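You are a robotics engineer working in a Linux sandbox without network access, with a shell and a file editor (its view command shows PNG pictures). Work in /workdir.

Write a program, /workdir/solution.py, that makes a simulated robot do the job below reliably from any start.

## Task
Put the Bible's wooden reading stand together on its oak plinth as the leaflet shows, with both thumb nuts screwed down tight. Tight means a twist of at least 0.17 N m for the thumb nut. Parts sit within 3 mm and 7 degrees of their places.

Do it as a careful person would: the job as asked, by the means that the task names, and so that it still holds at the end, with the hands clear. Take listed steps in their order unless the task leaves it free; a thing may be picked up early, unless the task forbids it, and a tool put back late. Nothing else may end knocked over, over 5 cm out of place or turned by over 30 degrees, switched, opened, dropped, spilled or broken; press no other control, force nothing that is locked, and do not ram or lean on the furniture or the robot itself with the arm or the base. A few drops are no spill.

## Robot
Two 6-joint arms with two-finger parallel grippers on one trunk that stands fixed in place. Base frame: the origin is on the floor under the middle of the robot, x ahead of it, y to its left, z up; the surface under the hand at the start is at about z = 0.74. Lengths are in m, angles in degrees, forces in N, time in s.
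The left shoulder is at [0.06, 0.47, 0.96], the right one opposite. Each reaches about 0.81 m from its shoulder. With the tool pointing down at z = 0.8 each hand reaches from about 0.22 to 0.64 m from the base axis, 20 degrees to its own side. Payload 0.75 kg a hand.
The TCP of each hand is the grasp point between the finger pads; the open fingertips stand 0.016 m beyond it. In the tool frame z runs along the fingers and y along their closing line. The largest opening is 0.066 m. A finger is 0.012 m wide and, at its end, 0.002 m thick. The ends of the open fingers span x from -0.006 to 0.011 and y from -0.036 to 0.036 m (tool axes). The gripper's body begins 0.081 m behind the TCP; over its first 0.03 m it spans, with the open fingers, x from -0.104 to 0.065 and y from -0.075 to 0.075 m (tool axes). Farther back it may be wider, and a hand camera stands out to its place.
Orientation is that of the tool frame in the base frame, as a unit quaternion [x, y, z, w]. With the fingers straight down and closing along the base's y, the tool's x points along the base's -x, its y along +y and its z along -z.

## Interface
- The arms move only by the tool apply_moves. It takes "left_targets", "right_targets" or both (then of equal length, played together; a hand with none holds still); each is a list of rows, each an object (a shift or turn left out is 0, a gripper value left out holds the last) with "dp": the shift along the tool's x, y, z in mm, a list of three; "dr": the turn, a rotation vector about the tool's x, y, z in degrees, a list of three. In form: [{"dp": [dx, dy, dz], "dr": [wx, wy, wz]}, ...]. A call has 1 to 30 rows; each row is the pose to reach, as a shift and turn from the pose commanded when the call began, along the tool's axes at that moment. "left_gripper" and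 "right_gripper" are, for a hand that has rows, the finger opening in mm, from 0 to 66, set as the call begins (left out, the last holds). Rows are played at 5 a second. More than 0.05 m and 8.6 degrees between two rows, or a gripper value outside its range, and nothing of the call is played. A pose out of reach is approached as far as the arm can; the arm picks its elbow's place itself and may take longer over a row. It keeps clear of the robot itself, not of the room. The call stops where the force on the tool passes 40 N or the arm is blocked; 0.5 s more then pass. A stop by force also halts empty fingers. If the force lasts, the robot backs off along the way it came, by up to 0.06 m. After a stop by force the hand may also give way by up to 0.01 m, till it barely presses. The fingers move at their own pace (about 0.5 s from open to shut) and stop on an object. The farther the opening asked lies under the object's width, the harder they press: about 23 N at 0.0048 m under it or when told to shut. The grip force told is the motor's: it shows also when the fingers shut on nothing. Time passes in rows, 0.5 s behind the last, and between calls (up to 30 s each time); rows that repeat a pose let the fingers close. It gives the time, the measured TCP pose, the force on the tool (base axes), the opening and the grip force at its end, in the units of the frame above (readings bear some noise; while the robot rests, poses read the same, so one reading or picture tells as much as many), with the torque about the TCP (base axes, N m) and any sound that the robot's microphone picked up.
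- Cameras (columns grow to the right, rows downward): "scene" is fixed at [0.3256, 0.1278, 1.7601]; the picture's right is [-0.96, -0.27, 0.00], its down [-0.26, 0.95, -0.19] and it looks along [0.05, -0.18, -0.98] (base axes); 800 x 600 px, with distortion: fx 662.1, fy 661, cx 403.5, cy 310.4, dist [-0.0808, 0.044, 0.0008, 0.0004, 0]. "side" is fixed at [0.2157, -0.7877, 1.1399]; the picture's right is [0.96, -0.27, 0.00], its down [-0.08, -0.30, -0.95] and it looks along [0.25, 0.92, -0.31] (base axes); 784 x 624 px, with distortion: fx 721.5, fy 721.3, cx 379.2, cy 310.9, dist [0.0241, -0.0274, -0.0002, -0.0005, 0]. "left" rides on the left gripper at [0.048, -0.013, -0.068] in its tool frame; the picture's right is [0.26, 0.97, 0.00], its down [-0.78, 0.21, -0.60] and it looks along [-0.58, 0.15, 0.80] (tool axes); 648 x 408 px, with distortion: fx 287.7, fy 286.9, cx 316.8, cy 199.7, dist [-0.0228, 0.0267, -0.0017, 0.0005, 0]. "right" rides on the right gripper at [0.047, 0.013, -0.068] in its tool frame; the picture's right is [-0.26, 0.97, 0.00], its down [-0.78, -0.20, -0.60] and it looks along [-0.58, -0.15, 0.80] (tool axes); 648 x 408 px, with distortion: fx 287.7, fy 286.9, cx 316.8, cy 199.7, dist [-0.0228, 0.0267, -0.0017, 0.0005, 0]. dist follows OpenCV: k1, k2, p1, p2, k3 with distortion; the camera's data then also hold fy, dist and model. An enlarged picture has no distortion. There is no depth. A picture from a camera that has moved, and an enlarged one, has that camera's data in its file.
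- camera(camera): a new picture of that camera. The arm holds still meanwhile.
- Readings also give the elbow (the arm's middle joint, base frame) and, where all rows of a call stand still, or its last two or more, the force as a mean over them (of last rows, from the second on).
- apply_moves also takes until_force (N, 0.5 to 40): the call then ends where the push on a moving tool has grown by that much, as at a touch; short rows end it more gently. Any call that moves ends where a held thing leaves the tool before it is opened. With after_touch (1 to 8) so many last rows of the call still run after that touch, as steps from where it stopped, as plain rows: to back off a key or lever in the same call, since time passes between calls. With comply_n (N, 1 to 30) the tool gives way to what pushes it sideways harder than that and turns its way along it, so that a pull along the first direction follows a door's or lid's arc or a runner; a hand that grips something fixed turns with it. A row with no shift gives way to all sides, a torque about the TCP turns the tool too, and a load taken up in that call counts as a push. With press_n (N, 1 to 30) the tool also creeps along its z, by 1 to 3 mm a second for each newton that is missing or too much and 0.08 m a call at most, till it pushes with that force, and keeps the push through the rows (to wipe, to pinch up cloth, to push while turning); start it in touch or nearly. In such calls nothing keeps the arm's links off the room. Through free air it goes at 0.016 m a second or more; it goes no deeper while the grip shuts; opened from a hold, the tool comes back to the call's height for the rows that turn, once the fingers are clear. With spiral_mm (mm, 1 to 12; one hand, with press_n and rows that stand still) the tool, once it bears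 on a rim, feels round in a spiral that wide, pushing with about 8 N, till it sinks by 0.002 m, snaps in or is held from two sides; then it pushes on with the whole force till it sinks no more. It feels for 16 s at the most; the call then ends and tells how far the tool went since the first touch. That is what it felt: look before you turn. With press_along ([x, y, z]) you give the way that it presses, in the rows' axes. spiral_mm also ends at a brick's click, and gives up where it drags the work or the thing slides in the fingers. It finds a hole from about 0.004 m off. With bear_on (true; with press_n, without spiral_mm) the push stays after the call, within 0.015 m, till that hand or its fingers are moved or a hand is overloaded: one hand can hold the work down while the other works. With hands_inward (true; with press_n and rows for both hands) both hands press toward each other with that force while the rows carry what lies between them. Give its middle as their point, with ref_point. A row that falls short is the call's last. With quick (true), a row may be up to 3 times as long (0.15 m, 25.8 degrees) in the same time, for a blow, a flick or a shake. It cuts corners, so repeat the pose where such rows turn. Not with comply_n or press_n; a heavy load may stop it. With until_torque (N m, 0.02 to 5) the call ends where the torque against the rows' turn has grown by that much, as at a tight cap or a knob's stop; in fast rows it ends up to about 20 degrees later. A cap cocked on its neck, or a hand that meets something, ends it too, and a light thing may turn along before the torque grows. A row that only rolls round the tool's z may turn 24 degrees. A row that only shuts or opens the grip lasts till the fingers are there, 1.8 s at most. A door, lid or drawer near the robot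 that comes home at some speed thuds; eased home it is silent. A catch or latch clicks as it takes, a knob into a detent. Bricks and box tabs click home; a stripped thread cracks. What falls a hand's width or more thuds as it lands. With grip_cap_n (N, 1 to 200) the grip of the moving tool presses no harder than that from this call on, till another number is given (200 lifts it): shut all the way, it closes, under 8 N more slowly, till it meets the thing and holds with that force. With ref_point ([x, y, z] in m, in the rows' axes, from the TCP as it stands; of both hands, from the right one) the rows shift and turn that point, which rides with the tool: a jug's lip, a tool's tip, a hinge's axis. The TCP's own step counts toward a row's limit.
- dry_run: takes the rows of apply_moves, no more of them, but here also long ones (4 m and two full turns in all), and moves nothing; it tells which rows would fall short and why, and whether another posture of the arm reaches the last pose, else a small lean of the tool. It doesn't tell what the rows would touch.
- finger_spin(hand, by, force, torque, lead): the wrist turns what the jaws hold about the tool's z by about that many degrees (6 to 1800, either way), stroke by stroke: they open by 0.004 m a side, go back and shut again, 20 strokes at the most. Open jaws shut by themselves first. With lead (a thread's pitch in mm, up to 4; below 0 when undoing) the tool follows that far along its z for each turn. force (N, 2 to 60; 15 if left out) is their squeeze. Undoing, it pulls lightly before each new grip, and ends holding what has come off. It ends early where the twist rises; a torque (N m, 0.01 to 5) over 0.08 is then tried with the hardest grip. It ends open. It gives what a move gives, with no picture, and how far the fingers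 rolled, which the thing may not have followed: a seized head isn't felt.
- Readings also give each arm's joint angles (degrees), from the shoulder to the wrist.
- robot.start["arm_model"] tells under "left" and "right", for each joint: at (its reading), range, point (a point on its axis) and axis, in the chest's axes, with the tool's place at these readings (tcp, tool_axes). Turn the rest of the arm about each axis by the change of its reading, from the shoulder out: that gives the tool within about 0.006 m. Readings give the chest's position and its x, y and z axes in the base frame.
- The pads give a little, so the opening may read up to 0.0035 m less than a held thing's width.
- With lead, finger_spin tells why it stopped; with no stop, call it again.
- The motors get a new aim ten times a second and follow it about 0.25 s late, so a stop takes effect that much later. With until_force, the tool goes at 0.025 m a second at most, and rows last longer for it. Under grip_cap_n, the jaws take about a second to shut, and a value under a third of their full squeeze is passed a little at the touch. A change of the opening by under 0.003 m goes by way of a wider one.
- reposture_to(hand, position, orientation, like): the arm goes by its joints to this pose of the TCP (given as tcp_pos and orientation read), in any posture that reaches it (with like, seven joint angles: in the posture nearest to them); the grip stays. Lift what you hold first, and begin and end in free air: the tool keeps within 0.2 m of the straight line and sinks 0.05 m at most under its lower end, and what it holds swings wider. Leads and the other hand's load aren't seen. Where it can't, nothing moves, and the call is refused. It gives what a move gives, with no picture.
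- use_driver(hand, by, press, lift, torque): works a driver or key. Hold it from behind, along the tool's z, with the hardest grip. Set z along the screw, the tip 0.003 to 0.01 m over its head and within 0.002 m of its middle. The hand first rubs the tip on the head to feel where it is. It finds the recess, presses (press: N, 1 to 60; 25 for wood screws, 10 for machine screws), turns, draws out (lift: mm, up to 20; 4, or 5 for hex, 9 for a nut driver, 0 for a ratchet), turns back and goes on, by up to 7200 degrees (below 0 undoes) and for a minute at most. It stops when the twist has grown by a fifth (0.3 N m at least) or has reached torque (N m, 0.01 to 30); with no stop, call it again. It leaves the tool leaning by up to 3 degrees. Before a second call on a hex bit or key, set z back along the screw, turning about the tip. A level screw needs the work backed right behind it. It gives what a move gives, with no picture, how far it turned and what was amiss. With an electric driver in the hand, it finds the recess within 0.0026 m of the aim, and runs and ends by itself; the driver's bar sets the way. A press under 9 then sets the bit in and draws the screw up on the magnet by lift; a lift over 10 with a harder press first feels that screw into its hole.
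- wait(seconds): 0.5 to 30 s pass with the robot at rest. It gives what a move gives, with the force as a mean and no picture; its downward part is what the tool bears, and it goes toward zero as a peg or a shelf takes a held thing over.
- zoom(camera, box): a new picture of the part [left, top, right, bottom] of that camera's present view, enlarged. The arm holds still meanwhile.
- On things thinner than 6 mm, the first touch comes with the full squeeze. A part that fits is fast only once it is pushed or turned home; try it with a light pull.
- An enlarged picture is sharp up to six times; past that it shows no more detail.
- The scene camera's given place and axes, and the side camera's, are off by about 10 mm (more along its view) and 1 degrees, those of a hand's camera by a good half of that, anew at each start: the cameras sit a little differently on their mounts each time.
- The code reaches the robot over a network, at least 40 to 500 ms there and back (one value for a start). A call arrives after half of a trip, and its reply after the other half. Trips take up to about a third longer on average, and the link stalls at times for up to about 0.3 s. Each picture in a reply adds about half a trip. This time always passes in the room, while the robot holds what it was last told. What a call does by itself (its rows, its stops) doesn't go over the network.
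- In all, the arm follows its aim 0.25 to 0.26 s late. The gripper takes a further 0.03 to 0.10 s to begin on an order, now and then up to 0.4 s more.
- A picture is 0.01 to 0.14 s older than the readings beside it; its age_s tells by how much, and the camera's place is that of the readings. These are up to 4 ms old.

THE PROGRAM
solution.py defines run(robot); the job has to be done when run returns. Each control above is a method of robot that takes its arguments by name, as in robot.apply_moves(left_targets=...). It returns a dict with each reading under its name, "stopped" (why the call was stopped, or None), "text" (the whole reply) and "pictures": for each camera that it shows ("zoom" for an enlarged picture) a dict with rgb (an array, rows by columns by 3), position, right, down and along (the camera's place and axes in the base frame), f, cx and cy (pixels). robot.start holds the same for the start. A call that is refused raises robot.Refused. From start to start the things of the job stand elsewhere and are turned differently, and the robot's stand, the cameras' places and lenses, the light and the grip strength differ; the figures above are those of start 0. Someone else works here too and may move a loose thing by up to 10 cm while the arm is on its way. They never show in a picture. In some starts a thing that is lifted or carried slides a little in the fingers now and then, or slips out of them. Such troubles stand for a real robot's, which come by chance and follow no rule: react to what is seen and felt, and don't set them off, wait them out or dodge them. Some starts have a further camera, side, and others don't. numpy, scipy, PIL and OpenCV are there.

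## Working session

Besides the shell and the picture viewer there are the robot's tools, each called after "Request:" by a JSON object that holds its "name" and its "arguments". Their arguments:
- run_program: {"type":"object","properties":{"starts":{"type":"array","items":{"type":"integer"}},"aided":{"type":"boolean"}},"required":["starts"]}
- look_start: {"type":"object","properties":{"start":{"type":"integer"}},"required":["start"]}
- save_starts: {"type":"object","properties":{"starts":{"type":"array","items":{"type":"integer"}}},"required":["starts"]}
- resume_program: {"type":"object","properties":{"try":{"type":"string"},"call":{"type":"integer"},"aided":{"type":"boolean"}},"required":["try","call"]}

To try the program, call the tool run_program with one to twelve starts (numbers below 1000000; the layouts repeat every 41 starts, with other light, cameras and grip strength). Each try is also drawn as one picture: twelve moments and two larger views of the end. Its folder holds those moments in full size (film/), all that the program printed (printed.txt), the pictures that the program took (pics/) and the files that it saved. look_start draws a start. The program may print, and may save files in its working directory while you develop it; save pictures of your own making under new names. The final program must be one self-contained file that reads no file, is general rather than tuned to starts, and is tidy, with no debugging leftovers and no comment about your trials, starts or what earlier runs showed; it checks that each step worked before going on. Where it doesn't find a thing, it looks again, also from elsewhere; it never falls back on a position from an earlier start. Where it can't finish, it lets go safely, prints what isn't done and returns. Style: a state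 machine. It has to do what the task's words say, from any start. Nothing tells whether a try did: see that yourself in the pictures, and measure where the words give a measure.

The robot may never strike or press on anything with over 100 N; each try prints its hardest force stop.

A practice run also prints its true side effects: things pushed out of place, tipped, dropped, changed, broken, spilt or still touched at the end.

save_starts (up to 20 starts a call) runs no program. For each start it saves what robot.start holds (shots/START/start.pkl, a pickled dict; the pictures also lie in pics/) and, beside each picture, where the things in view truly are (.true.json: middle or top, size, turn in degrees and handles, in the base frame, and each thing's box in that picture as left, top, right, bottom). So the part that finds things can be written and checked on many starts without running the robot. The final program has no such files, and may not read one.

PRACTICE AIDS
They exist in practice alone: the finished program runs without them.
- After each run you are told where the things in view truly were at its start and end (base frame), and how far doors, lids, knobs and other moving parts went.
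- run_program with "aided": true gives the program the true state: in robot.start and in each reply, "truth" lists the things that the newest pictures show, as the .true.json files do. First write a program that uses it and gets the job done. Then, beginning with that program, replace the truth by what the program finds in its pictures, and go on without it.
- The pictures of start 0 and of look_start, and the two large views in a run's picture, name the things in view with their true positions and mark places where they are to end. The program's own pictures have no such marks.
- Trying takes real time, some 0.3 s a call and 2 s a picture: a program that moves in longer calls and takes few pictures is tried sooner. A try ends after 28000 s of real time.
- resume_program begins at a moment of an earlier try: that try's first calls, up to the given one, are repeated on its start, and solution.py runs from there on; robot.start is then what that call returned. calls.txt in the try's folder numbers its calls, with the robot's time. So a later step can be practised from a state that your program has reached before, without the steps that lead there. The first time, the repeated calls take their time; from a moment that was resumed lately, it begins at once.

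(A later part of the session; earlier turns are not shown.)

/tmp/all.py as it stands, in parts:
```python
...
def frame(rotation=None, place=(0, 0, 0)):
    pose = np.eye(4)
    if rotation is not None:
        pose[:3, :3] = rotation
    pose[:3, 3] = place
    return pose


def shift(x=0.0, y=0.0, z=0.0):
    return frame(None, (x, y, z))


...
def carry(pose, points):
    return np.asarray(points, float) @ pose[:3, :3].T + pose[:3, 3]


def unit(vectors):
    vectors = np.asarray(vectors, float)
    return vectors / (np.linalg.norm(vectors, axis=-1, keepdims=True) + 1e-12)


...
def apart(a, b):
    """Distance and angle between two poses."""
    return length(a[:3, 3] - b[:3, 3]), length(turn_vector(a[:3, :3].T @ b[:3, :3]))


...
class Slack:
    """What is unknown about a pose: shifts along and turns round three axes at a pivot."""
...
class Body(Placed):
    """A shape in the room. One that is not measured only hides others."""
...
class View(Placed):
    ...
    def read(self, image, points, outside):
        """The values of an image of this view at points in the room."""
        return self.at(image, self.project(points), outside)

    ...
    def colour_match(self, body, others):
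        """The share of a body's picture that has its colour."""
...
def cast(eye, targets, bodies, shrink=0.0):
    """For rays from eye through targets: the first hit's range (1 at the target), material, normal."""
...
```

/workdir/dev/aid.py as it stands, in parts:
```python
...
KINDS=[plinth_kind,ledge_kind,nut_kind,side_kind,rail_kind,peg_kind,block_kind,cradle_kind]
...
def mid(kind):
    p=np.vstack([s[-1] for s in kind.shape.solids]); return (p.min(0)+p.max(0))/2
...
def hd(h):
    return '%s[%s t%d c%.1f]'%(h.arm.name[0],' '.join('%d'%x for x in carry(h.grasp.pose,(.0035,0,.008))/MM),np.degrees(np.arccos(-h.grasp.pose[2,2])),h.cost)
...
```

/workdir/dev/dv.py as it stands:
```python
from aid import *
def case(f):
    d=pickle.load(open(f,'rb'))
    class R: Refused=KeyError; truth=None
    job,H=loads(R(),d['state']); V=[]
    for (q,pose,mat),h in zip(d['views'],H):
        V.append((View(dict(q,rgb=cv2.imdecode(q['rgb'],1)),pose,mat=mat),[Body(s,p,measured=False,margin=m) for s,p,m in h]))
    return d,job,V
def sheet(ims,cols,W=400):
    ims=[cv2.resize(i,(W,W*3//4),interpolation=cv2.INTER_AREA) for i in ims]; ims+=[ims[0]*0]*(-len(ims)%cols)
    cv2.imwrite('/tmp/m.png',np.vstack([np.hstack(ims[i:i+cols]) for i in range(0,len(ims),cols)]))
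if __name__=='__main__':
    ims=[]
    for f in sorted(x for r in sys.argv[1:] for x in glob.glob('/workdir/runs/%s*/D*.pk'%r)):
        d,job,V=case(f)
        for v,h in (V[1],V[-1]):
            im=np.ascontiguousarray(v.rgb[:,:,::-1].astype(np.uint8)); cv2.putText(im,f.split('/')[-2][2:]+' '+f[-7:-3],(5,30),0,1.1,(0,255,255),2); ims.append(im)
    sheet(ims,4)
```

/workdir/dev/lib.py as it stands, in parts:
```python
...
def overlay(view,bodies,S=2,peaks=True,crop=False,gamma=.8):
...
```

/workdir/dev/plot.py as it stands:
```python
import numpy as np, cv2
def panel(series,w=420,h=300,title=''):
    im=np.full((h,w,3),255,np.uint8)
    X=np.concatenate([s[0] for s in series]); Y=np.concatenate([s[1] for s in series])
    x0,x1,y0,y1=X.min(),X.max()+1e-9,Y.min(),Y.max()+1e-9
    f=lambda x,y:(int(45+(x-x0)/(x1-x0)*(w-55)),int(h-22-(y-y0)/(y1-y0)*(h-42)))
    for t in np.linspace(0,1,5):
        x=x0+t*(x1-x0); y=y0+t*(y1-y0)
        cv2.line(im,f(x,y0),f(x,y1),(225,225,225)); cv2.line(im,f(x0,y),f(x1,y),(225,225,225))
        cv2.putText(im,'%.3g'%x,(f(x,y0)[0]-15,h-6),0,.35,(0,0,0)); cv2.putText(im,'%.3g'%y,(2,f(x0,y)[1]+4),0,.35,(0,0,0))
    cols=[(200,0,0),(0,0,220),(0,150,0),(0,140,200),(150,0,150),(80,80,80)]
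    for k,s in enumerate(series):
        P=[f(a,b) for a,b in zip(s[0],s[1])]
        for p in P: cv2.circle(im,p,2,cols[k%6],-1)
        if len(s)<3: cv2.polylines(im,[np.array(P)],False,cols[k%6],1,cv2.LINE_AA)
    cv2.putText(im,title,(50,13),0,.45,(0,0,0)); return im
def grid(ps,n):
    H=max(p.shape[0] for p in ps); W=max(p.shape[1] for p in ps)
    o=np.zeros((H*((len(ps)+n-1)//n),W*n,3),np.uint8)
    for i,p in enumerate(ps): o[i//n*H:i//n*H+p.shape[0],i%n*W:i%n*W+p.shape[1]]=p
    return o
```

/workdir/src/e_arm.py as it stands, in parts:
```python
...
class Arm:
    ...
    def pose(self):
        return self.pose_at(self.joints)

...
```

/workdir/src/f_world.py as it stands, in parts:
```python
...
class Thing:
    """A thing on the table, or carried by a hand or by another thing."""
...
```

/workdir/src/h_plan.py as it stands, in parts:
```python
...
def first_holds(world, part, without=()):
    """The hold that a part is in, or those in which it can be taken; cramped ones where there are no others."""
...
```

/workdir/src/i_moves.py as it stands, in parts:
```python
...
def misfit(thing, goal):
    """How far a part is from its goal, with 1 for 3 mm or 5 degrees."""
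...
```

```bash
cd /workdir/dev; cat lib.py | head -40; cat > sk.py <<'EOF'
from dv import *
from scipy.ndimage import gaussian_filter
VOXEL=4*MM
def guesses(kind, sights, point):
    material = kind.shape.material
    corner, size = np.r_[point[:2] - 0.16, TABLE - 3 * VOXEL], np.array([80, 80, 56])
    places = corner + VOXEL * np.indices(size).reshape(3, -1).T
    credit = -2.0 * (places[:, 2] < TABLE - MM)
    for view, others in sights:
        reach, behind, _ = cast(view.pose[:3, 3], places, others)
        shows = view.read(view.shows(material), places, -1)
        credit += np.select([(shows < 0) | (reach < 1), shows == 0, behind == material], [0, -1, 0.2], 1) / len(sights)
    random, skin = np.random.default_rng(1), kind.shape.skin(4 * MM)
    middle = skin.mean(0)
    skin = random.permutation(skin)[:150] - middle
    likely = np.argsort(-gaussian_filter(credit.reshape(size).clip(0), 3).ravel())[:3000]
    spots, turned = places[likely], Rotation.random(len(likely), random)
    for blur, count in ((2.0, 3000), (1.2, 1000), (0.6, 300)):
        volume = gaussian_filter(credit.reshape(size), blur)
        def scores(spots, turned):
            points = skin @ turned.inv().as_matrix() + spots[:, None]
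            return volume[tuple(np.clip(((points - corner) / VOXEL).round().astype(int), 0, size - 1).T)].mean(0)
        best = scores(spots, turned)
        for reach in np.geomspace(3 * blur, 0.4 * blur, 40):
            steps = reach * random.normal(size=(2, len(spots), 3))
            new = spots + 2 * MM * steps[0], Rotation.from_rotvec(3 * DEG * steps[1]) * turned
            score = scores(*new)
            better = score > best
            spots[better], turned[better], best[better] = new[0][better], new[1][better], score[better]
        kept = np.argsort(-best)[:count // 3]
        spots, turned, best = spots[kept], turned[kept], best[kept]
    return [(b,frame(r, s) @ shift(*-middle)) for b, r, s in zip(best, turned.as_matrix(), spots)]
def distinct(kind,G,n=6):
    out=[]
    for b,p in G:
        if all(misfit(Thing(kind,p),q)>4 for _,q in out): out.append((b,p))
    return out[:n]
def rate(kind,pose,sights):
    body=Body(kind.shape,pose,[Slack(carry(pose,kind.shape.skin().mean(0)),5,5)])
    fit([(v,[body]+o) for v,o in sights],20)
    col=[v.colour_match(body,o) for v,o in sights]
    return body.seen*body.support/(body.seen+4),body.seen,col,body.pose
if __name__=='__main__':
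    ims=[]
    for f in sorted(x for r in sys.argv[1:] for x in glob.glob('/workdir/runs/%s*/D*.pk'%r)):
        d,job,V=case(f); w=job.world; kind=[k for k in KINDS if k.name==d['kind']][0]
        known=[Body(t.shape,t.pose,measured=False) for t in w.things]
        S=[(v,known+h) for v,h in (V[1],V[-1])]; c=d['true']['centre']+d['off']
        t0=time.time(); G=guesses(kind,S,c+(.03,-.02,0)); t1=time.time()
        print(f.split('/')[-2],f[-7:-3],'tilt',d['true'].get('tilt'),'%.1fs'%(t1-t0)); R=[]
        for b,p in distinct(kind,G):
            m,seen,col,q=rate(kind,p,S); R.append((m,q))
            print('   %.2f -> %.2f seen %d col %s moved %.0f %.0f'%(b,m,seen,np.round(col,2),apart(p,q)[0]/MM,apart(p,q)[1]/DEG),((carry(q,mid(kind))-c)/MM).round(),'tilt %.0f'%(np.arccos(q[2,2])/DEG))
        m,q=max(R,key=lambda r:r[0]); th=w.add(kind,q); H=first_holds(w,th); print('   holds',len(H),[hd(h) for h in H[:3]])
        for v,o in S: ims.append(overlay(v,[Body(kind.shape,q)]+o,S=1))
    sheet(ims,4)
EOF
./py sk.py 039
```

```text
import glob,pickle,sys,os
sys.path.insert(0,'/workdir/dev')
exec(''.join(open(f).read() for f in sorted(glob.glob('/workdir/src/[a-z]_*.py'))))
from plot import panel,grid
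np.set_printoptions(precision=3,suppress=True,linewidth=200)
def overlay(view,bodies,S=2,peaks=True,crop=False,gamma=.8):
    im=cv2.resize((255*(view.rgb[:,:,::-1]/255)**gamma).astype(np.uint8),None,fx=S,fy=S,interpolation=cv2.INTER_CUBIC)
    e=Edges(view,bodies,[],4)
    ag=(e.strengths*np.exp(-.5*(e.offsets/1.5)**2)).max(1) if len(e.points) else []
    for p,a in zip(e.pixels,ag):
        q=((p+.5)*S-.5)*16
        cv2.circle(im,(int(q[0]),int(q[1])),18,(255,60,0) if a>.4 else (0,0,255),-1,cv2.LINE_AA,4)
    if crop and len(e.points):
        lo=np.maximum((e.pixels.min(0)-15)*S,0).astype(int); hi=((e.pixels.max(0)+15)*S).astype(int); im=im[lo[1]:hi[1],lo[0]:hi[0]]
    return im
def load(f): return pickle.load(open(f,'rb'))[0]
def desc(T): return 'p%s r%s'%((T[:3,3]*1000).round(1),(turn_vector(T[:3,:3])/DEG).round(2))
def loadpng(f):
    import json
    p=json.load(open(f[:-4]+'.json')); p['rgb']=cv2.imread(f)[:,:,::-1]; return p
def ortho(view,T,xr,yr,S=6,step=10,gamma=.8):
    xs=np.arange(xr[0]*S,xr[1]*S)/S; ys=np.arange(yr[1]*S,yr[0]*S,-1)/S
    X,Y=np.meshgrid(xs,ys); pts=carry(T,np.stack([X,Y,0*X],-1)*MM)
    o=np.ascontiguousarray((255*(view.sample(view.project(pts))[:,:,::-1]/255)**gamma).astype(np.uint8)); g=o.copy()
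    for x in range(-300,301,step):
        cv2.line(g,((x-xr[0])*S,0),((x-xr[0])*S,9999),(255,0,0),1); cv2.line(g,(0,(yr[1]-x)*S),(9999,(yr[1]-x)*S),(255,0,0),1)
    o=cv2.addWeighted(o,.65,g,.35,0)
    for x in range(-300,301,step):
        cv2.putText(o,str(x),((x-xr[0])*S+2,12),0,.4,(0,0,160)); cv2.putText(o,str(x),(2,(yr[1]-x)*S-2),0,.4,(0,0,160))
    return o
def rays(view,step=2):
    u,v=np.meshgrid(np.arange(0,view.size[0],step),np.arange(0,view.size[1],step))
    K=np.array([[view.focal[0],0,view.centre[0]],[0,view.focal[1],view.centre[1]],[0,0,1]])
    n=cv2.undistortPoints(np.stack([u,v],-1).reshape(-1,1,2).astype(float),K,view.distortion).reshape(-1,2)
    return carry(view.pose,np.c_[n,np.ones(len(n))]),u.shape
def tint(view,bodies,S=1):
    t,sh=rays(view); r,m,n=cast(view.pose[:3,3],t,bodies); m=m.reshape(sh)
    im=overlay(view,bodies,S=S,gamma=.6); m=cv2.resize(m.astype(np.uint8),im.shape[1::-1],interpolation=cv2.INTER_NEAREST)
    im[m==BLACK]=im[m==BLACK]*.7+(0,0,70); return im
def toolR(yaw=0,tilt=0,az=0):
039_start44 0176 tilt 0 4.1s
   0.89 -> 0.35 seen 214 col [0.95 0.97] moved 5 4 [44. -1. -2.] tilt 113
   0.88 -> 0.45 seen 234 col [0.91 0.97] moved 14 8 [-7.  8. 15.] tilt 22
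   0.88 -> 0.43 seen 225 col [0.93 0.98] moved 16 5 [ 22.  -9. -53.] tilt 149
   0.88 -> 0.35 seen 233 col [0.92 0.95] moved 14 7 [39.  3.  9.] tilt 25
   0.87 -> 0.83 seen 332 col [0.95 0.97] moved 9 9 [ 2.  1. -0.] tilt 0
   0.87 -> 0.34 seen 187 col [0.89 0.94] moved 6 4 [48. -2.  6.] tilt 129
   holds 16 ['l[0 -10 66 t36 c1.6]', 'l[0 -9 66 t36 c1.6]', 'l[0 -13 52 t36 c1.7]']
039_start45 0384 tilt 0 3.6s
   0.94 -> 0.27 seen 223 col [0.   0.43] moved 5 6 [ 258. -237.  -72.] tilt 97
   0.94 -> 0.29 seen 153 col [0.   0.34] moved 3 9 [ 251. -251.  -67.] tilt 95
   0.93 -> 0.16 seen 239 col [0.  0.2] moved 6 8 [ 284. -198.  -62.] tilt 86
   0.93 -> 0.40 seen 209 col [0.  0.5] moved 19 12 [ 243. -256.  -74.] tilt 83
   0.93 -> 0.38 seen 229 col [0.   0.52] moved 17 17 [ 234. -249.  -68.] tilt 84
   0.93 -> 0.33 seen 129 col [0.24 0.41] moved 11 14 [ 248. -208.  -75.] tilt 99
   holds 0 []
039_start52 0207 tilt 90 3.9s
   0.99 -> 0.20 seen 297 col [1.   0.98] moved 14 7 [  1. -30.  73.] tilt 13
   0.98 -> 0.20 seen 316 col [1.   0.96] moved 15 9 [ 13. -26.  62.] tilt 104
   holds 42 ['r[0 15 35 t119 c2.5]', 'r[0 -14 32 t108 c2.9]', 'r[0 -15 32 t119 c2.9]']
039_start52 0486 tilt 85 3.9s
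   0.53 -> 0.19 seen 213 col [0.95 0.93] moved 9 6 [ 5. 31. 29.] tilt 135
   0.52 -> 0.24 seen 277 col [0.91 0.99] moved 2 4 [19. 15. -3.] tilt 131
   0.52 -> 0.17 seen 216 col [0.99 0.99] moved 7 9 [-1. 21. 39.] tilt 80
   0.51 -> 0.24 seen 203 col [0.96 0.99] moved 9 5 [ 29. -16.  32.] tilt 50
   0.50 -> 0.13 seen 182 col [1.   0.91] moved 4 7 [-2. 24. 51.] tilt 89
   0.50 -> 0.21 seen 204 col [0.95 0.98] moved 6 2 [ 8. 28. 11.] tilt 143
   holds 92 ['r[0 22 74 t24 c3.0]', 'r[0 22 90 t24 c3.0]', 'r[0 22 74 t11 c3.1]']
039_start54 0178 tilt 28 3.7s
   1.00 -> 0.14 seen 282 col [1.   0.98] moved 7 3 [40.  9. -4.] tilt 96
   0.99 -> 0.12 seen 287 col [0.99 1.  ] moved 5 7 [ 19.  21. -12.] tilt 102
   0.99 -> 0.18 seen 237 col [0.99 0.99] moved 14 16 [ 46. -17.  -6.] tilt 111
   0.99 -> 0.16 seen 265 col [1. 1.] moved 13 6 [28. 18.  2.] tilt 10
   0.99 -> 0.18 seen 244 col [0.98 0.91] moved 3 7 [46.  1. 10.] tilt 7
   0.99 -> 0.13 seen 295 col [0.99 0.99] moved 6 8 [16. 21.  4.] tilt 109
   holds 18 ['l[0 15 35 t132 c1.8]', 'l[0 15 35 t144 c1.9]', 'l[0 15 35 t156 c2.1]']
039_start57 0157 tilt 8 3.8s
   1.00 -> 0.19 seen 260 col [0.99 0.99] moved 14 5 [-18.  50.  -2.] tilt 102
   1.00 -> 0.21 seen 239 col [0.99 0.99] moved 15 8 [-23.  60.  12.] tilt 14
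   1.00 -> 0.23 seen 284 col [0.93 0.99] moved 8 3 [-10.  55.   5.] tilt 93
   holds 15 ['l[0 -14 32 t108 c2.6]', 'l[0 -15 32 t119 c2.7]', 'l[0 -13 52 t108 c3.2]']
```

```bash
cd /workdir/dev; python3 - <<'EOF'
s=open('sk.py').read()
a=s.index('def guesses'); b=s.index('def distinct')
s=s[:a]+'''def guesses(kind, sights, point):
    material = kind.shape.material
    corner, size = np.r_[point[:2] - 0.16, TABLE - 3 * VOXEL], np.array([80, 80, 56])
    places = corner + VOXEL * np.indices(size).reshape(3, -1).T
    credits, eyes = [], np.array([view.pose[:3, 3] for view, _ in sights])
    for eye, (view, others) in zip(eyes, sights):
        reach, behind, _ = cast(eye, places, others)
        shows = view.read(view.shows(material), places, -1)
        credits.append(np.select([places[:, 2] < TABLE - MM, (shows < 0) | (reach < 1), shows == 0, behind == material], [-2, 0, -1.5, P['ex']], 1))
    credits = np.stack(credits, -1).reshape(*size, -1).astype(np.float32)
    credits[[0, -1]] = credits[:, [0, -1]] = credits[:, :, -1] = -2
    random, skin = np.random.default_rng(1), kind.shape.skin(4 * MM)
    middle, sizes = skin.mean(0), np.ptp(skin, axis=0)
    skin = random.permutation(skin)[:200] - middle
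    likely = np.argsort(-gaussian_filter(credits.sum(-1), 2).ravel())[:3000]
    spots, turned = places[likely], Rotation.random(len(likely), random)
    for blur, count in ((1.5, 3000), (1.0, 1000), (0.5, 300)):
        volume = gaussian_filter(credits, (blur, blur, blur, 0)).reshape(len(places), -1)
        def scores(spots, turned):
            axes, rays = turned.as_matrix(), spots[:, None] - eyes
            points = skin @ axes.transpose(0, 2, 1) + spots[:, None]
            index = np.ravel_multi_index(((points - corner) / VOXEL).round().astype(int).T, size, 'clip')
            areas = np.linalg.norm(unit(rays) @ axes * sizes.min() / sizes, axis=-1)
            areas *= np.sum((point - eyes) ** 2, -1) / np.sum(rays ** 2, -1)
            return (areas * volume[index].mean(0)).mean(1)
        best = scores(spots, turned)
        for reach in np.geomspace(4 * blur, 0.5 * blur, 40):
            steps = reach * random.normal(size=(2, len(spots), 3))
            new = spots + 2 * MM * steps[0], Rotation.from_rotvec(3 * DEG * steps[1]) * turned
            score = scores(*new)
            better = score > best
            spots[better], turned[better], best[better] = new[0][better], new[1][better], score[better]
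        kept = np.argsort(-best)[:count // 3]
        spots, turned, best = spots[kept], turned[kept], best[kept]
    return [(b,frame(r, s) @ shift(*-middle)) for b, r, s in zip(best, turned.as_matrix(), spots)]
P=dict(ex=.2)
'''+s[b:]
open('sk.py','w').write(s)
EOF
./py sk.py 039
```

```text
039_start44 0176 tilt 0 5.2s
   0.24 -> 0.81 seen 357 col [0.95 0.97] moved 18 19 [ 2.  1. -0.] tilt 0
   0.23 -> 0.27 seen 372 col [0.68 0.91] moved 5 1 [22. -1. 14.] tilt 142
   0.23 -> 0.84 seen 312 col [0.95 0.97] moved 9 14 [ 3.  1. -0.] tilt 0
   0.22 -> 0.83 seen 335 col [0.95 0.97] moved 14 13 [ 2.  1. -0.] tilt 0
   0.22 -> 0.80 seen 364 col [0.94 0.96] moved 23 13 [ 2.  1. -0.] tilt 0
   0.22 -> 0.47 seen 359 col [0.87 0.93] moved 24 13 [-12.   2. -14.] tilt 89
   holds 16 ['l[0 -10 66 t36 c1.6]', 'l[0 -9 66 t36 c1.6]', 'l[0 -13 52 t36 c1.7]']
039_start45 0384 tilt 0 4.9s
   0.21 -> 0.87 seen 345 col [0.96 0.99] moved 14 14 [-1.  1.  1.] tilt 0
   0.20 -> 0.87 seen 344 col [0.96 0.99] moved 12 10 [-1.  1.  1.] tilt 0
   0.20 -> 0.55 seen 351 col [0.92 0.94] moved 14 7 [-15.   3. -14.] tilt 90
   0.20 -> 0.39 seen 297 col [0.94 0.81] moved 8 7 [-19.   1.   9.] tilt 145
   0.20 -> 0.87 seen 345 col [0.96 0.99] moved 36 28 [-1.  1.  1.] tilt 0
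   0.19 -> 0.55 seen 353 col [0.92 0.94] moved 4 10 [-15.   3. -14.] tilt 89
   holds 53 ['l[0 15 54 t48 c1.6]', 'l[0 -10 66 t36 c1.6]', 'l[0 -9 66 t36 c1.6]']
039_start52 0207 tilt 90 4.7s
   0.78 -> 0.80 seen 430 col [0.98 0.98] moved 11 3 [ 0.  1. -0.] tilt 89
   0.72 -> 0.80 seen 431 col [0.98 0.98] moved 31 15 [0. 1. 0.] tilt 89
   0.72 -> 0.80 seen 430 col [0.98 0.98] moved 19 18 [ 0.  1. -0.] tilt 90
   0.69 -> 0.80 seen 430 col [0.98 0.98] moved 46 18 [0. 1. 0.] tilt 90
   holds 3 ['r[5 32 87 t110 c5.1]', 'r[5 32 87 t110 c5.1]', 'r[5 32 86 t130 c7.8]']
039_start52 0486 tilt 85 5.1s
   0.36 -> 0.81 seen 240 col [1.   0.98] moved 20 18 [ 1.  0. -1.] tilt 85
   0.35 -> 0.81 seen 243 col [0.99 0.98] moved 40 22 [ 1.  0. -0.] tilt 85
   0.35 -> 0.80 seen 242 col [1.   0.98] moved 5 3 [ 1.  1. -1.] tilt 84
   0.34 -> 0.17 seen 309 col [0.98 1.  ] moved 9 5 [ 1. 20. 31.] tilt 110
   0.33 -> 0.18 seen 237 col [0.97 0.96] moved 10 4 [-7. 34. 70.] tilt 70
   0.33 -> 0.23 seen 304 col [0.94 1.  ] moved 8 3 [ 5. 28. 23.] tilt 94
   holds 8 ['r[-4 32 88 t90 c4.2]', 'r[-4 32 88 t90 c4.3]', 'r[-5 32 87 t110 c5.2]']
039_start54 0178 tilt 28 4.8s
   0.56 -> 0.80 seen 435 col [0.99 0.98] moved 14 20 [1. 0. 1.] tilt 28
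   0.55 -> 0.59 seen 406 col [0.98 0.99] moved 35 9 [ 1. -1.  0.] tilt 30
   0.55 -> 0.80 seen 435 col [0.99 0.98] moved 12 14 [1. 0. 1.] tilt 28
   0.53 -> 0.80 seen 435 col [0.99 0.98] moved 21 9 [1. 0. 1.] tilt 28
   0.52 -> 0.80 seen 436 col [0.99 0.98] moved 45 6 [1. 1. 2.] tilt 28
   holds 1 ['l[-4 32 88 t90 c6.0]']
039_start57 0157 tilt 8 4.8s
   0.50 -> 0.78 seen 426 col [0.99 0.98] moved 7 8 [-36.  36.   7.] tilt 30
   0.50 -> 0.78 seen 425 col [0.99 0.98] moved 13 14 [-36.  36.   7.] tilt 30
   0.49 -> 0.78 seen 426 col [0.99 0.98] moved 10 12 [-36.  36.   8.] tilt 30
   0.48 -> 0.78 seen 424 col [0.99 0.98] moved 17 29 [-36.  36.   7.] tilt 31
   0.48 -> 0.31 seen 385 col [0.89 0.88] moved 10 9 [-52.  43.   2.] tilt 109
   0.47 -> 0.24 seen 339 col [0.97 0.91] moved 10 7 [-43.  66.   6.] tilt 148
   holds 24 ['l[0 -9 66 t24 c3.2]', 'l[0 -13 52 t24 c3.2]', 'l[0 -10 66 t36 c3.2]']
```

```bash
cd /workdir; sed -n '/^class Arm/,$p' src/e_arm.py; sed -n '175,$p' src/h_plan.py
```

```text
class Arm:
    """One arm. Its poses are true ones: the readings less the errors that its camera has shown."""

    def __init__(self, robot, name):
        self.robot, self.name = robot, name
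        self.side = 1 if name == "left" else -1
        self.shoulder = np.array([0.06, 0.47 * self.side, 0.96])
        self.mount = nominal_mount(self.side)
        self.errors, self.doubt = np.zeros(9), np.diag(ERROR_SIZES ** 2)
        self.residue = np.eye(4)
        self.mat, self.grasp = None, None
        self.rest = frame(DOWN, (0.32, 0.58 * self.side, 1.03))
        self.take(robot.start)
        self.forget_command()
        self.told_mount = inverse(self.read) @ camera_pose(robot.start["pictures"][name])

    def take(self, reply):
        self.reply = reply
        rotation = Rotation.from_quat(reply[self.name + "_orientation"]).as_matrix()
        self.read = frame(rotation, reply[self.name + "_tcp_pos"])
        self.opening = reply[self.name + "_opening"]
        told = np.delete(reply[self.name + "_joint angles"], 2) * DEG
        self.joints = told + wrap(self.solve(self.read, np.sign(told[4]))[0] - told)

    def forget_command(self):
        self.command, self.trend = self.joints - SAG, np.zeros(6)

    @property
    def pose(self):
        return self.pose_at(self.joints)

    def modelled(self, joints, errors):
        return shift(*errors[6:]) @ self.links(joints + errors[:6])[2]

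    def pose_at(self, joints):
        return self.modelled(joints, self.errors) @ self.residue

    def reach(self, pose):
        """The joint readings for a true pose, and how much of the arm's length is to spare."""
        joints, spare = self.solve(shift(*-self.errors[6:]) @ pose @ inverse(self.residue))
        return joints - self.errors[:6], spare

    def joints_for(self, pose):
        return self.reach(pose)[0]

    def sensitivity(self):
        here = self.modelled(self.joints, self.errors)
        return np.array([difference(self.modelled(self.joints, self.errors + 1e-5 * step), here)
                         for step in np.eye(9)]).T / 1e-5

    def slack(self):
        """What is unknown about the hand's true pose."""
        sensitivity = self.sensitivity()
        slack = Slack(self.pose[:3, 3], 1.2, 0.35)
        slack.scale = np.linalg.cholesky(sensitivity @ self.doubt @ sensitivity.T + slack.scale ** 2)
        return slack

    def learn(self, slack):
        """Takes in where a picture has shown the hand to be."""
        seen = slack.motion() @ self.pose
        expected = slack.scale @ slack.scale.T
        gain = self.doubt @ self.sensitivity().T @ np.linalg.inv(expected)
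        self.errors = self.errors + gain @ difference(seen, self.modelled(self.joints, self.errors))
        self.doubt = self.doubt - gain @ (expected - slack.scale @ slack.doubt @ slack.scale.T) @ gain.T
        self.doubt += 0.004 * np.diag(ERROR_SIZES ** 2)
        self.residue = inverse(self.modelled(self.joints, self.errors)) @ seen

    def links(self, joints):
        """Elbow, wrist and the tool's read pose at these joint angles."""
        waist, shoulder, elbow, roll, pitch, tool = joints
        base = about_z(-self.side * waist)
        elbow_at = self.shoulder + UPPER_ARM * base @ about_y(shoulder + UPPER_BEND)[:, 2]
        rotation = base @ about_y(shoulder + elbow)
        wrist_at = elbow_at + FOREARM * rotation[:, 2]
        rotation = rotation @ about_z(-self.side * roll) @ about_y(pitch) @ about_z(-self.side * tool)
        return elbow_at, wrist_at, frame(rotation, wrist_at + HAND * rotation[:, 2])

    def bodies(self, slacks=(), margin=3 * MM):
        """The arm as bodies that hide things; the fingers come first."""
        elbow, wrist, _ = self.links(self.joints + self.errors[:6])
        bodies = [Body(finger_shape(self.opening), self.pose, slacks, False, margin),
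                  Body(PALM, self.pose, slacks, False, 3 * margin)]
        for a, b in ((self.shoulder, elbow), (elbow, wrist)):
            axes = np.array([*across(unit(b - a)), unit(b - a)]).T
            bodies.append(Body(LINK, frame(axes, a + self.errors[6:]), measured=False))
        return bodies

    def solve(self, read, bend=1):
        """The joint angles for a read pose, and how much of the arm's length is to spare."""
        wrist = read[:3, 3] - HAND * read[:3, 2] - self.shoulder
        cosine = (wrist @ wrist - UPPER_ARM ** 2 - FOREARM ** 2) / (2 * UPPER_ARM * FOREARM)
        elbow = np.arccos(np.clip(cosine, -1, 1))
        upper = np.arctan2(np.hypot(*wrist[:2]), wrist[2]) - np.arctan2(
            FOREARM * np.sin(elbow), UPPER_ARM + FOREARM * np.cos(elbow))
        rest = (about_z(heading(wrist)) @ about_y(upper + elbow)).T @ read[:3, :3]
        joints = np.array([-self.side * heading(wrist), upper - UPPER_BEND, elbow + UPPER_BEND,
                           -self.side * np.arctan2(bend * rest[1, 2], bend * rest[0, 2]),
                           bend * np.arccos(np.clip(rest[2, 2], -1, 1)),
                           -self.side * np.arctan2(bend * rest[2, 1], -bend * rest[2, 0])])
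        return joints, UPPER_ARM + FOREARM - length(wrist)

    def rows(self, commands):
        back = inverse(self.links(self.command)[2])
        steps = [back @ self.links(command)[2] for command in commands]
        return [{"dp": (step[:3, 3] / MM).tolist(), "dr": (turn_vector(step[:3, :3]) / DEG).tolist()}
                for step in steps]

    def play(self, path, learn=0.6, opening=None, **options):
        """Runs through a few sets of joint angles, leading each joint by its friction."""
        commands, last = [], self.joints
        distance, angle = apart(self.links(self.command + SAG)[2], self.links(path[0])[2])
        lead_in = np.linspace(last, path[0], 2 + int(max(distance / 0.042, angle / (7.5 * DEG))))[1:-1]
        for joints in [*lead_in, *path]:
            self.trend = np.clip(self.trend + (joints - last) / (0.15 * DEG), -1, 1)
            commands.append(joints - SAG + self.trend * PLAY)
            last = joints
        if opening is not None:
            options[self.name + "_gripper"] = float(np.clip(opening / MM, 0, 66))
        reply = self.robot.apply_moves(**{self.name + "_targets": self.rows(commands)}, **options)
        self.take(reply)
        self.command = commands[-1] - learn * np.clip(last - self.joints, -DEG, DEG)
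        short = "out of reach" in reply["text"] and apart(self.pose, self.pose_at(last))[0] > 12 * MM
        if reply["stopped"] or short:
            self.forget_command()
        return reply["stopped"] or (short and "kept short of its aim")

    def follow(self, path, pace=1.0, **options):
        """Goes through sets of joint angles in rows of a fitting size; tells why it was stopped."""
        corners = [self.joints, *path]
        fine = np.vstack([np.linspace(a, b, 2 + int(np.abs(b - a).max() / (2 * DEG))) for a, b in zip(corners, path)])
        poses = [self.links(joints)[2] for joints in fine]
        gone = np.cumsum([0] + [max(d / 0.032, a / (6.5 * DEG), 1e-6) for d, a in map(apart, poses, poses[1:])])
        marks = np.linspace(0, gone[-1], 2 + int(gone[-1] / pace))[1:]
        rows = [np.array([np.interp(mark, gone, angles) for angles in fine.T]) for mark in [*marks, gone[-1]]]
        for k in range(0, len(rows), 28):
            stopped = self.play(rows[k:k + 28], learn=0.4 if k + 28 >= len(rows) else 0, **options)
            if stopped:
                return stopped
        return None

    def straight(self, pose):
        distance, angle = apart(self.pose, pose)
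        count = max(1, int(np.ceil(max(distance / 0.015, angle / (5 * DEG)))))
        return [self.joints_for(between(self.pose, pose, (k + 1) / count)) for k in range(count)]

    def move(self, pose, pace=0.5, **options):
        return self.follow(self.straight(pose), pace, **options)

    def grip(self, opening, **options):
        options[self.name + "_gripper"] = float(np.clip(opening / MM, 0, 66))
        self.take(self.robot.apply_moves(**{self.name + "_targets": [{}, {}]}, **options))

    def roll(self, angle, sink=0.0, step=23 * DEG, **options):
        """Turns the last joint alone to an angle while sinking along the fingers; tells why it was stopped."""
        twist = -self.side * (angle - self.command[5])
        count = max(1, int(np.ceil(abs(twist) / step)))
        shares = [k / count for k in range(1, count + 1)]
        rows = [{"dp": [0, 0, share * sink / MM], "dr": [0, 0, share * twist / DEG]} for share in shares]
        reply = self.robot.apply_moves(**{self.name + "_targets": rows}, **options)
        self.take(reply)
        if reply["stopped"]:
            self.forget_command()
        else:
            self.command = np.r_[self.solve(self.links(self.command)[2] @ shift(z=sink))[0][:5], angle]
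        return reply["stopped"]

    def feel_in(self, newtons, millimetres):
        """Presses straight down and feels round in a spiral till the load sinks in."""
        self.take(self.robot.apply_moves(**{self.name + "_targets": [{}, {}]}, press_n=newtons, spiral_mm=millimetres,
                                         press_along=(-self.pose[2, :3]).tolist()))
        self.forget_command()

    @property
    def borne(self):
        """Whether something pushes the hand up harder than the joints' friction would."""
        return self.reply[self.name + "_wrist_force"][2] > 9

    @property
    def twist(self):
        """The torque with which the hand turns something clockwise round its fingers."""
        return -float(self.read[:3, 2] @ self.reply[self.name + "_wrist_torque"])

    def picture(self):
        """A picture of the hand's camera, whose place also tells where the arm has crept to."""
        picture = self.robot.camera(camera=self.name)["pictures"][self.name]
        self.read = camera_pose(picture) @ inverse(self.told_mount)
        self.joints = self.joints + wrap(self.solve(self.read, np.sign(self.joints[4]))[0] - self.joints)
        return picture
        for start, taker in pairs[:budget]:
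            if start.cost + taker.cost + 1 >= best.cost:
                break
            giver = start._replace(way=np.eye(4))
            for way in self.kind.alike[::max(1, len(self.kind.alike) // 16) | 1]:
                if hands_clear(giver, taker._replace(way=way)):
                    cost, pose = meeting(self.room, self.kind, giver, taker._replace(way=way))
                    if start.cost + taker.cost + cost < best.cost:
                        best = Plan(start.cost + taker.cost + cost, start, pose, taker._replace(way=way))
                    if cost < 1:
                        break
        return best if best.hold else None

    def plan(self, starts, passes=2):
        direct = self.direct(starts)
        if not passes or (direct and direct.cost < starts[0].cost + 6):
            return direct
        ends = sorted((hold for arm in self.world.arms for hold in self.endings(arm, self.kind.grasps).values()),
                      key=lambda hold: hold.cost)
        single = self.passing(starts, ends)
        if direct and (not single or direct.cost < single.cost + 3):
            return direct
        if single or passes < 2:
            return single
        middles = [Hold(grasp.cost, arm, grasp, np.eye(4)) for arm in self.world.arms
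                   for grasp in sorted(self.kind.grasps, key=lambda grasp: grasp.cost)[::3]]
        onward = (self.passing([middle], ends, 12) for middle in middles)
        return self.passing(starts, [plan.hold._replace(cost=plan.cost) for plan in onward if plan])


def resting_place(world, thing, starts, keep_free):
    """A plan and a free place on the table to lay a part down at; at worst it is set down as it is."""
    nearest = max(thing.kind.rests, key=lambda rest: rest[2, :3] @ thing.pose[2, :3])
    for rest in [nut_kind.rests[0]] * (thing.kind is nut_kind) + [nearest]:
        plan, spot = free_spot(world, thing, rest, starts, keep_free)
        if plan:
            return plan, spot
    if not thing.held:
        return None, None
    fingers = carry(thing.carrier.pose, hand_points(thing.carrier.grasp.opening))
    lowest = min(thing.points()[:, 2].min(), fingers[:, 2].min() - FINE)
    return free_spot(world, thing, frame(thing.pose[:3, :3], EZ * (thing.pose[2, 3] - lowest)), starts, keep_free)


def free_spot(world, thing, rest, starts, keep_free):
    """A plan and a place, handy for the right arm, at which a part can rest in this way."""
    room = Room(world, without=[thing])
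    clearance = np.minimum(room.clearance(), distances(keep_free) + 12 * MM) * ~keep_free
    places = CELL_PLACES[90:280:8, 140:560:8].reshape(-1, 2)
    options = []
    for arm in {hold.arm for hold in starts}:
        ranges = [np.linalg.norm(places - each.shoulder[:2], axis=1) for each in (world.right, arm)]
        costs = (40 * np.maximum(ranges[0] - 0.5, 0) + 40 * np.maximum(0.33 - ranges[0], 0)
                 + 20 * np.maximum(ranges[1] - 0.54, 0) + 2 * np.linalg.norm(places - thing.pose[:2, 3], axis=1))
        for yaw in np.arange(0, 180, 30) * DEG if thing.kind is not nut_kind else [0]:
            outline = carry(spin(EZ, yaw) @ rest, thing.shape.skin(12 * MM))[:, None, :2]
            spare = clearance[cells(places + outline)].min(1)
            marks = np.where(spare > 10 * MM, costs + 150 * np.maximum(0.028 - spare, 0), np.inf)
            options += [(marks[k], arm, flat_pose(*places[k], TABLE, yaw) @ rest)
                        for k in np.argsort(marks)[:24:3] if marks[k] < np.inf]
    plain = [grasp for grasp in thing.kind.grasps if grasp.cost < 0.8 and thing.kind is not side_kind]
    best = np.inf, None, None
    for cost, arm, pose in sorted(options, key=lambda option: option[0]):
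        if cost >= best[0] - starts[0].cost:
            break
        cost += least_cost(holds(world.right, room, thing.kind, pose, plain), 6) if plain else 0
        mine = [hold for hold in starts if hold.arm is arm]
        ends = holds(arm, room, thing.kind, raised(pose, 2 * MM), list(dict.fromkeys(hold.grasp for hold in mine))[:24])
        ends = {hold.grasp: hold for hold in reversed(ends)}
        for hold in mine:
            if hold.grasp in ends and cost + hold.cost + ends[hold.grasp].cost < best[0]:
                total = cost + hold.cost + ends[hold.grasp].cost
                best = total, Plan(total, hold, ends[hold.grasp].way, None), pose
    return best[1:]


def stretch(arm, plinth):
    """How far out an arm has to work, fingers down, on a plinth at this pose."""
    spots = [(x, y, 0) for x, y in STUDS] + [(x, y + dy, 0) for x, y in SLOTS for dy in (0, 45)]
    return np.linalg.norm(carry(plinth, np.array(spots) * MM)[:, :2] - arm.shoulder[:2], axis=1).max()


def way_of_plinth(world):
    """A hold and the poses by which to slide the plinth into the right arm's reach, and the floor that takes."""
    arm, plinth = world.right, world.all(plinth_kind)[0]
    loose = [thing for thing in world.things if thing.carrier in (None, plinth) and thing.kind in NEEDED]
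    room = Room(world, without=loose)
    clearance = room.clearance()
    outline = plinth.points(10 * MM)
    outline = outline[outline[:, 2] < TABLE + 2 * MM]
    at_start = clearance[cells(outline)].min()

    def swept(corners):
        return np.vstack([np.linspace(a, b, 2 + int(length(b - a) / 0.008)) for a, b in zip(corners, corners[1:])])

    def passable(steps):
        needed = np.minimum(0.02, at_start + 0.2 * np.linalg.norm(steps, axis=1)) - 3 * MM
        return np.all(clearance[cells(outline + steps[:, None])].min(0) > needed)

    moves = [np.array([x, y, 0]) for x in np.arange(-0.28, 0.05, 0.01) for y in np.arange(-0.32, 0.1, 0.01)]
    moves = [move for move in moves if clearance[cells(outline + move)].min() > 0.017]
    costs = [100 * max(0, stretch(arm, shift(*move) @ plinth.pose) - 0.535) + 3 * length(move)
             + 30 * max(0, 0.035 - clearance[cells(outline + move)].min()) for move in moves]
    starts = holds(arm, room, plinth_kind, plinth.pose)
    for k in np.argsort(costs)[:300]:
        for via in (moves[k] / 2, moves[k] * (0.7, 0.2, 0), moves[k] * EX, moves[k] * EY):
            steps = swept([ORIGIN, via, moves[k]])
            if not passable(steps):
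                continue
            poses = [shift(*move) @ plinth.pose for move in (via, moves[k])]
            for hold in starts:
                tools = [shift(*step) @ plinth.pose @ hold.grasp.pose for step in steps[::4]]
                if strain(arm, *tools) + sum(room.crowding(tool, hold.grasp.opening) for tool in tools) < np.inf:
                    floor = footprint((outline + steps[:, None]).reshape(-1, 3), 0.02)
                    return hold, poses, floor | footprint(outline + moves[k], 0.035)
    return None
```

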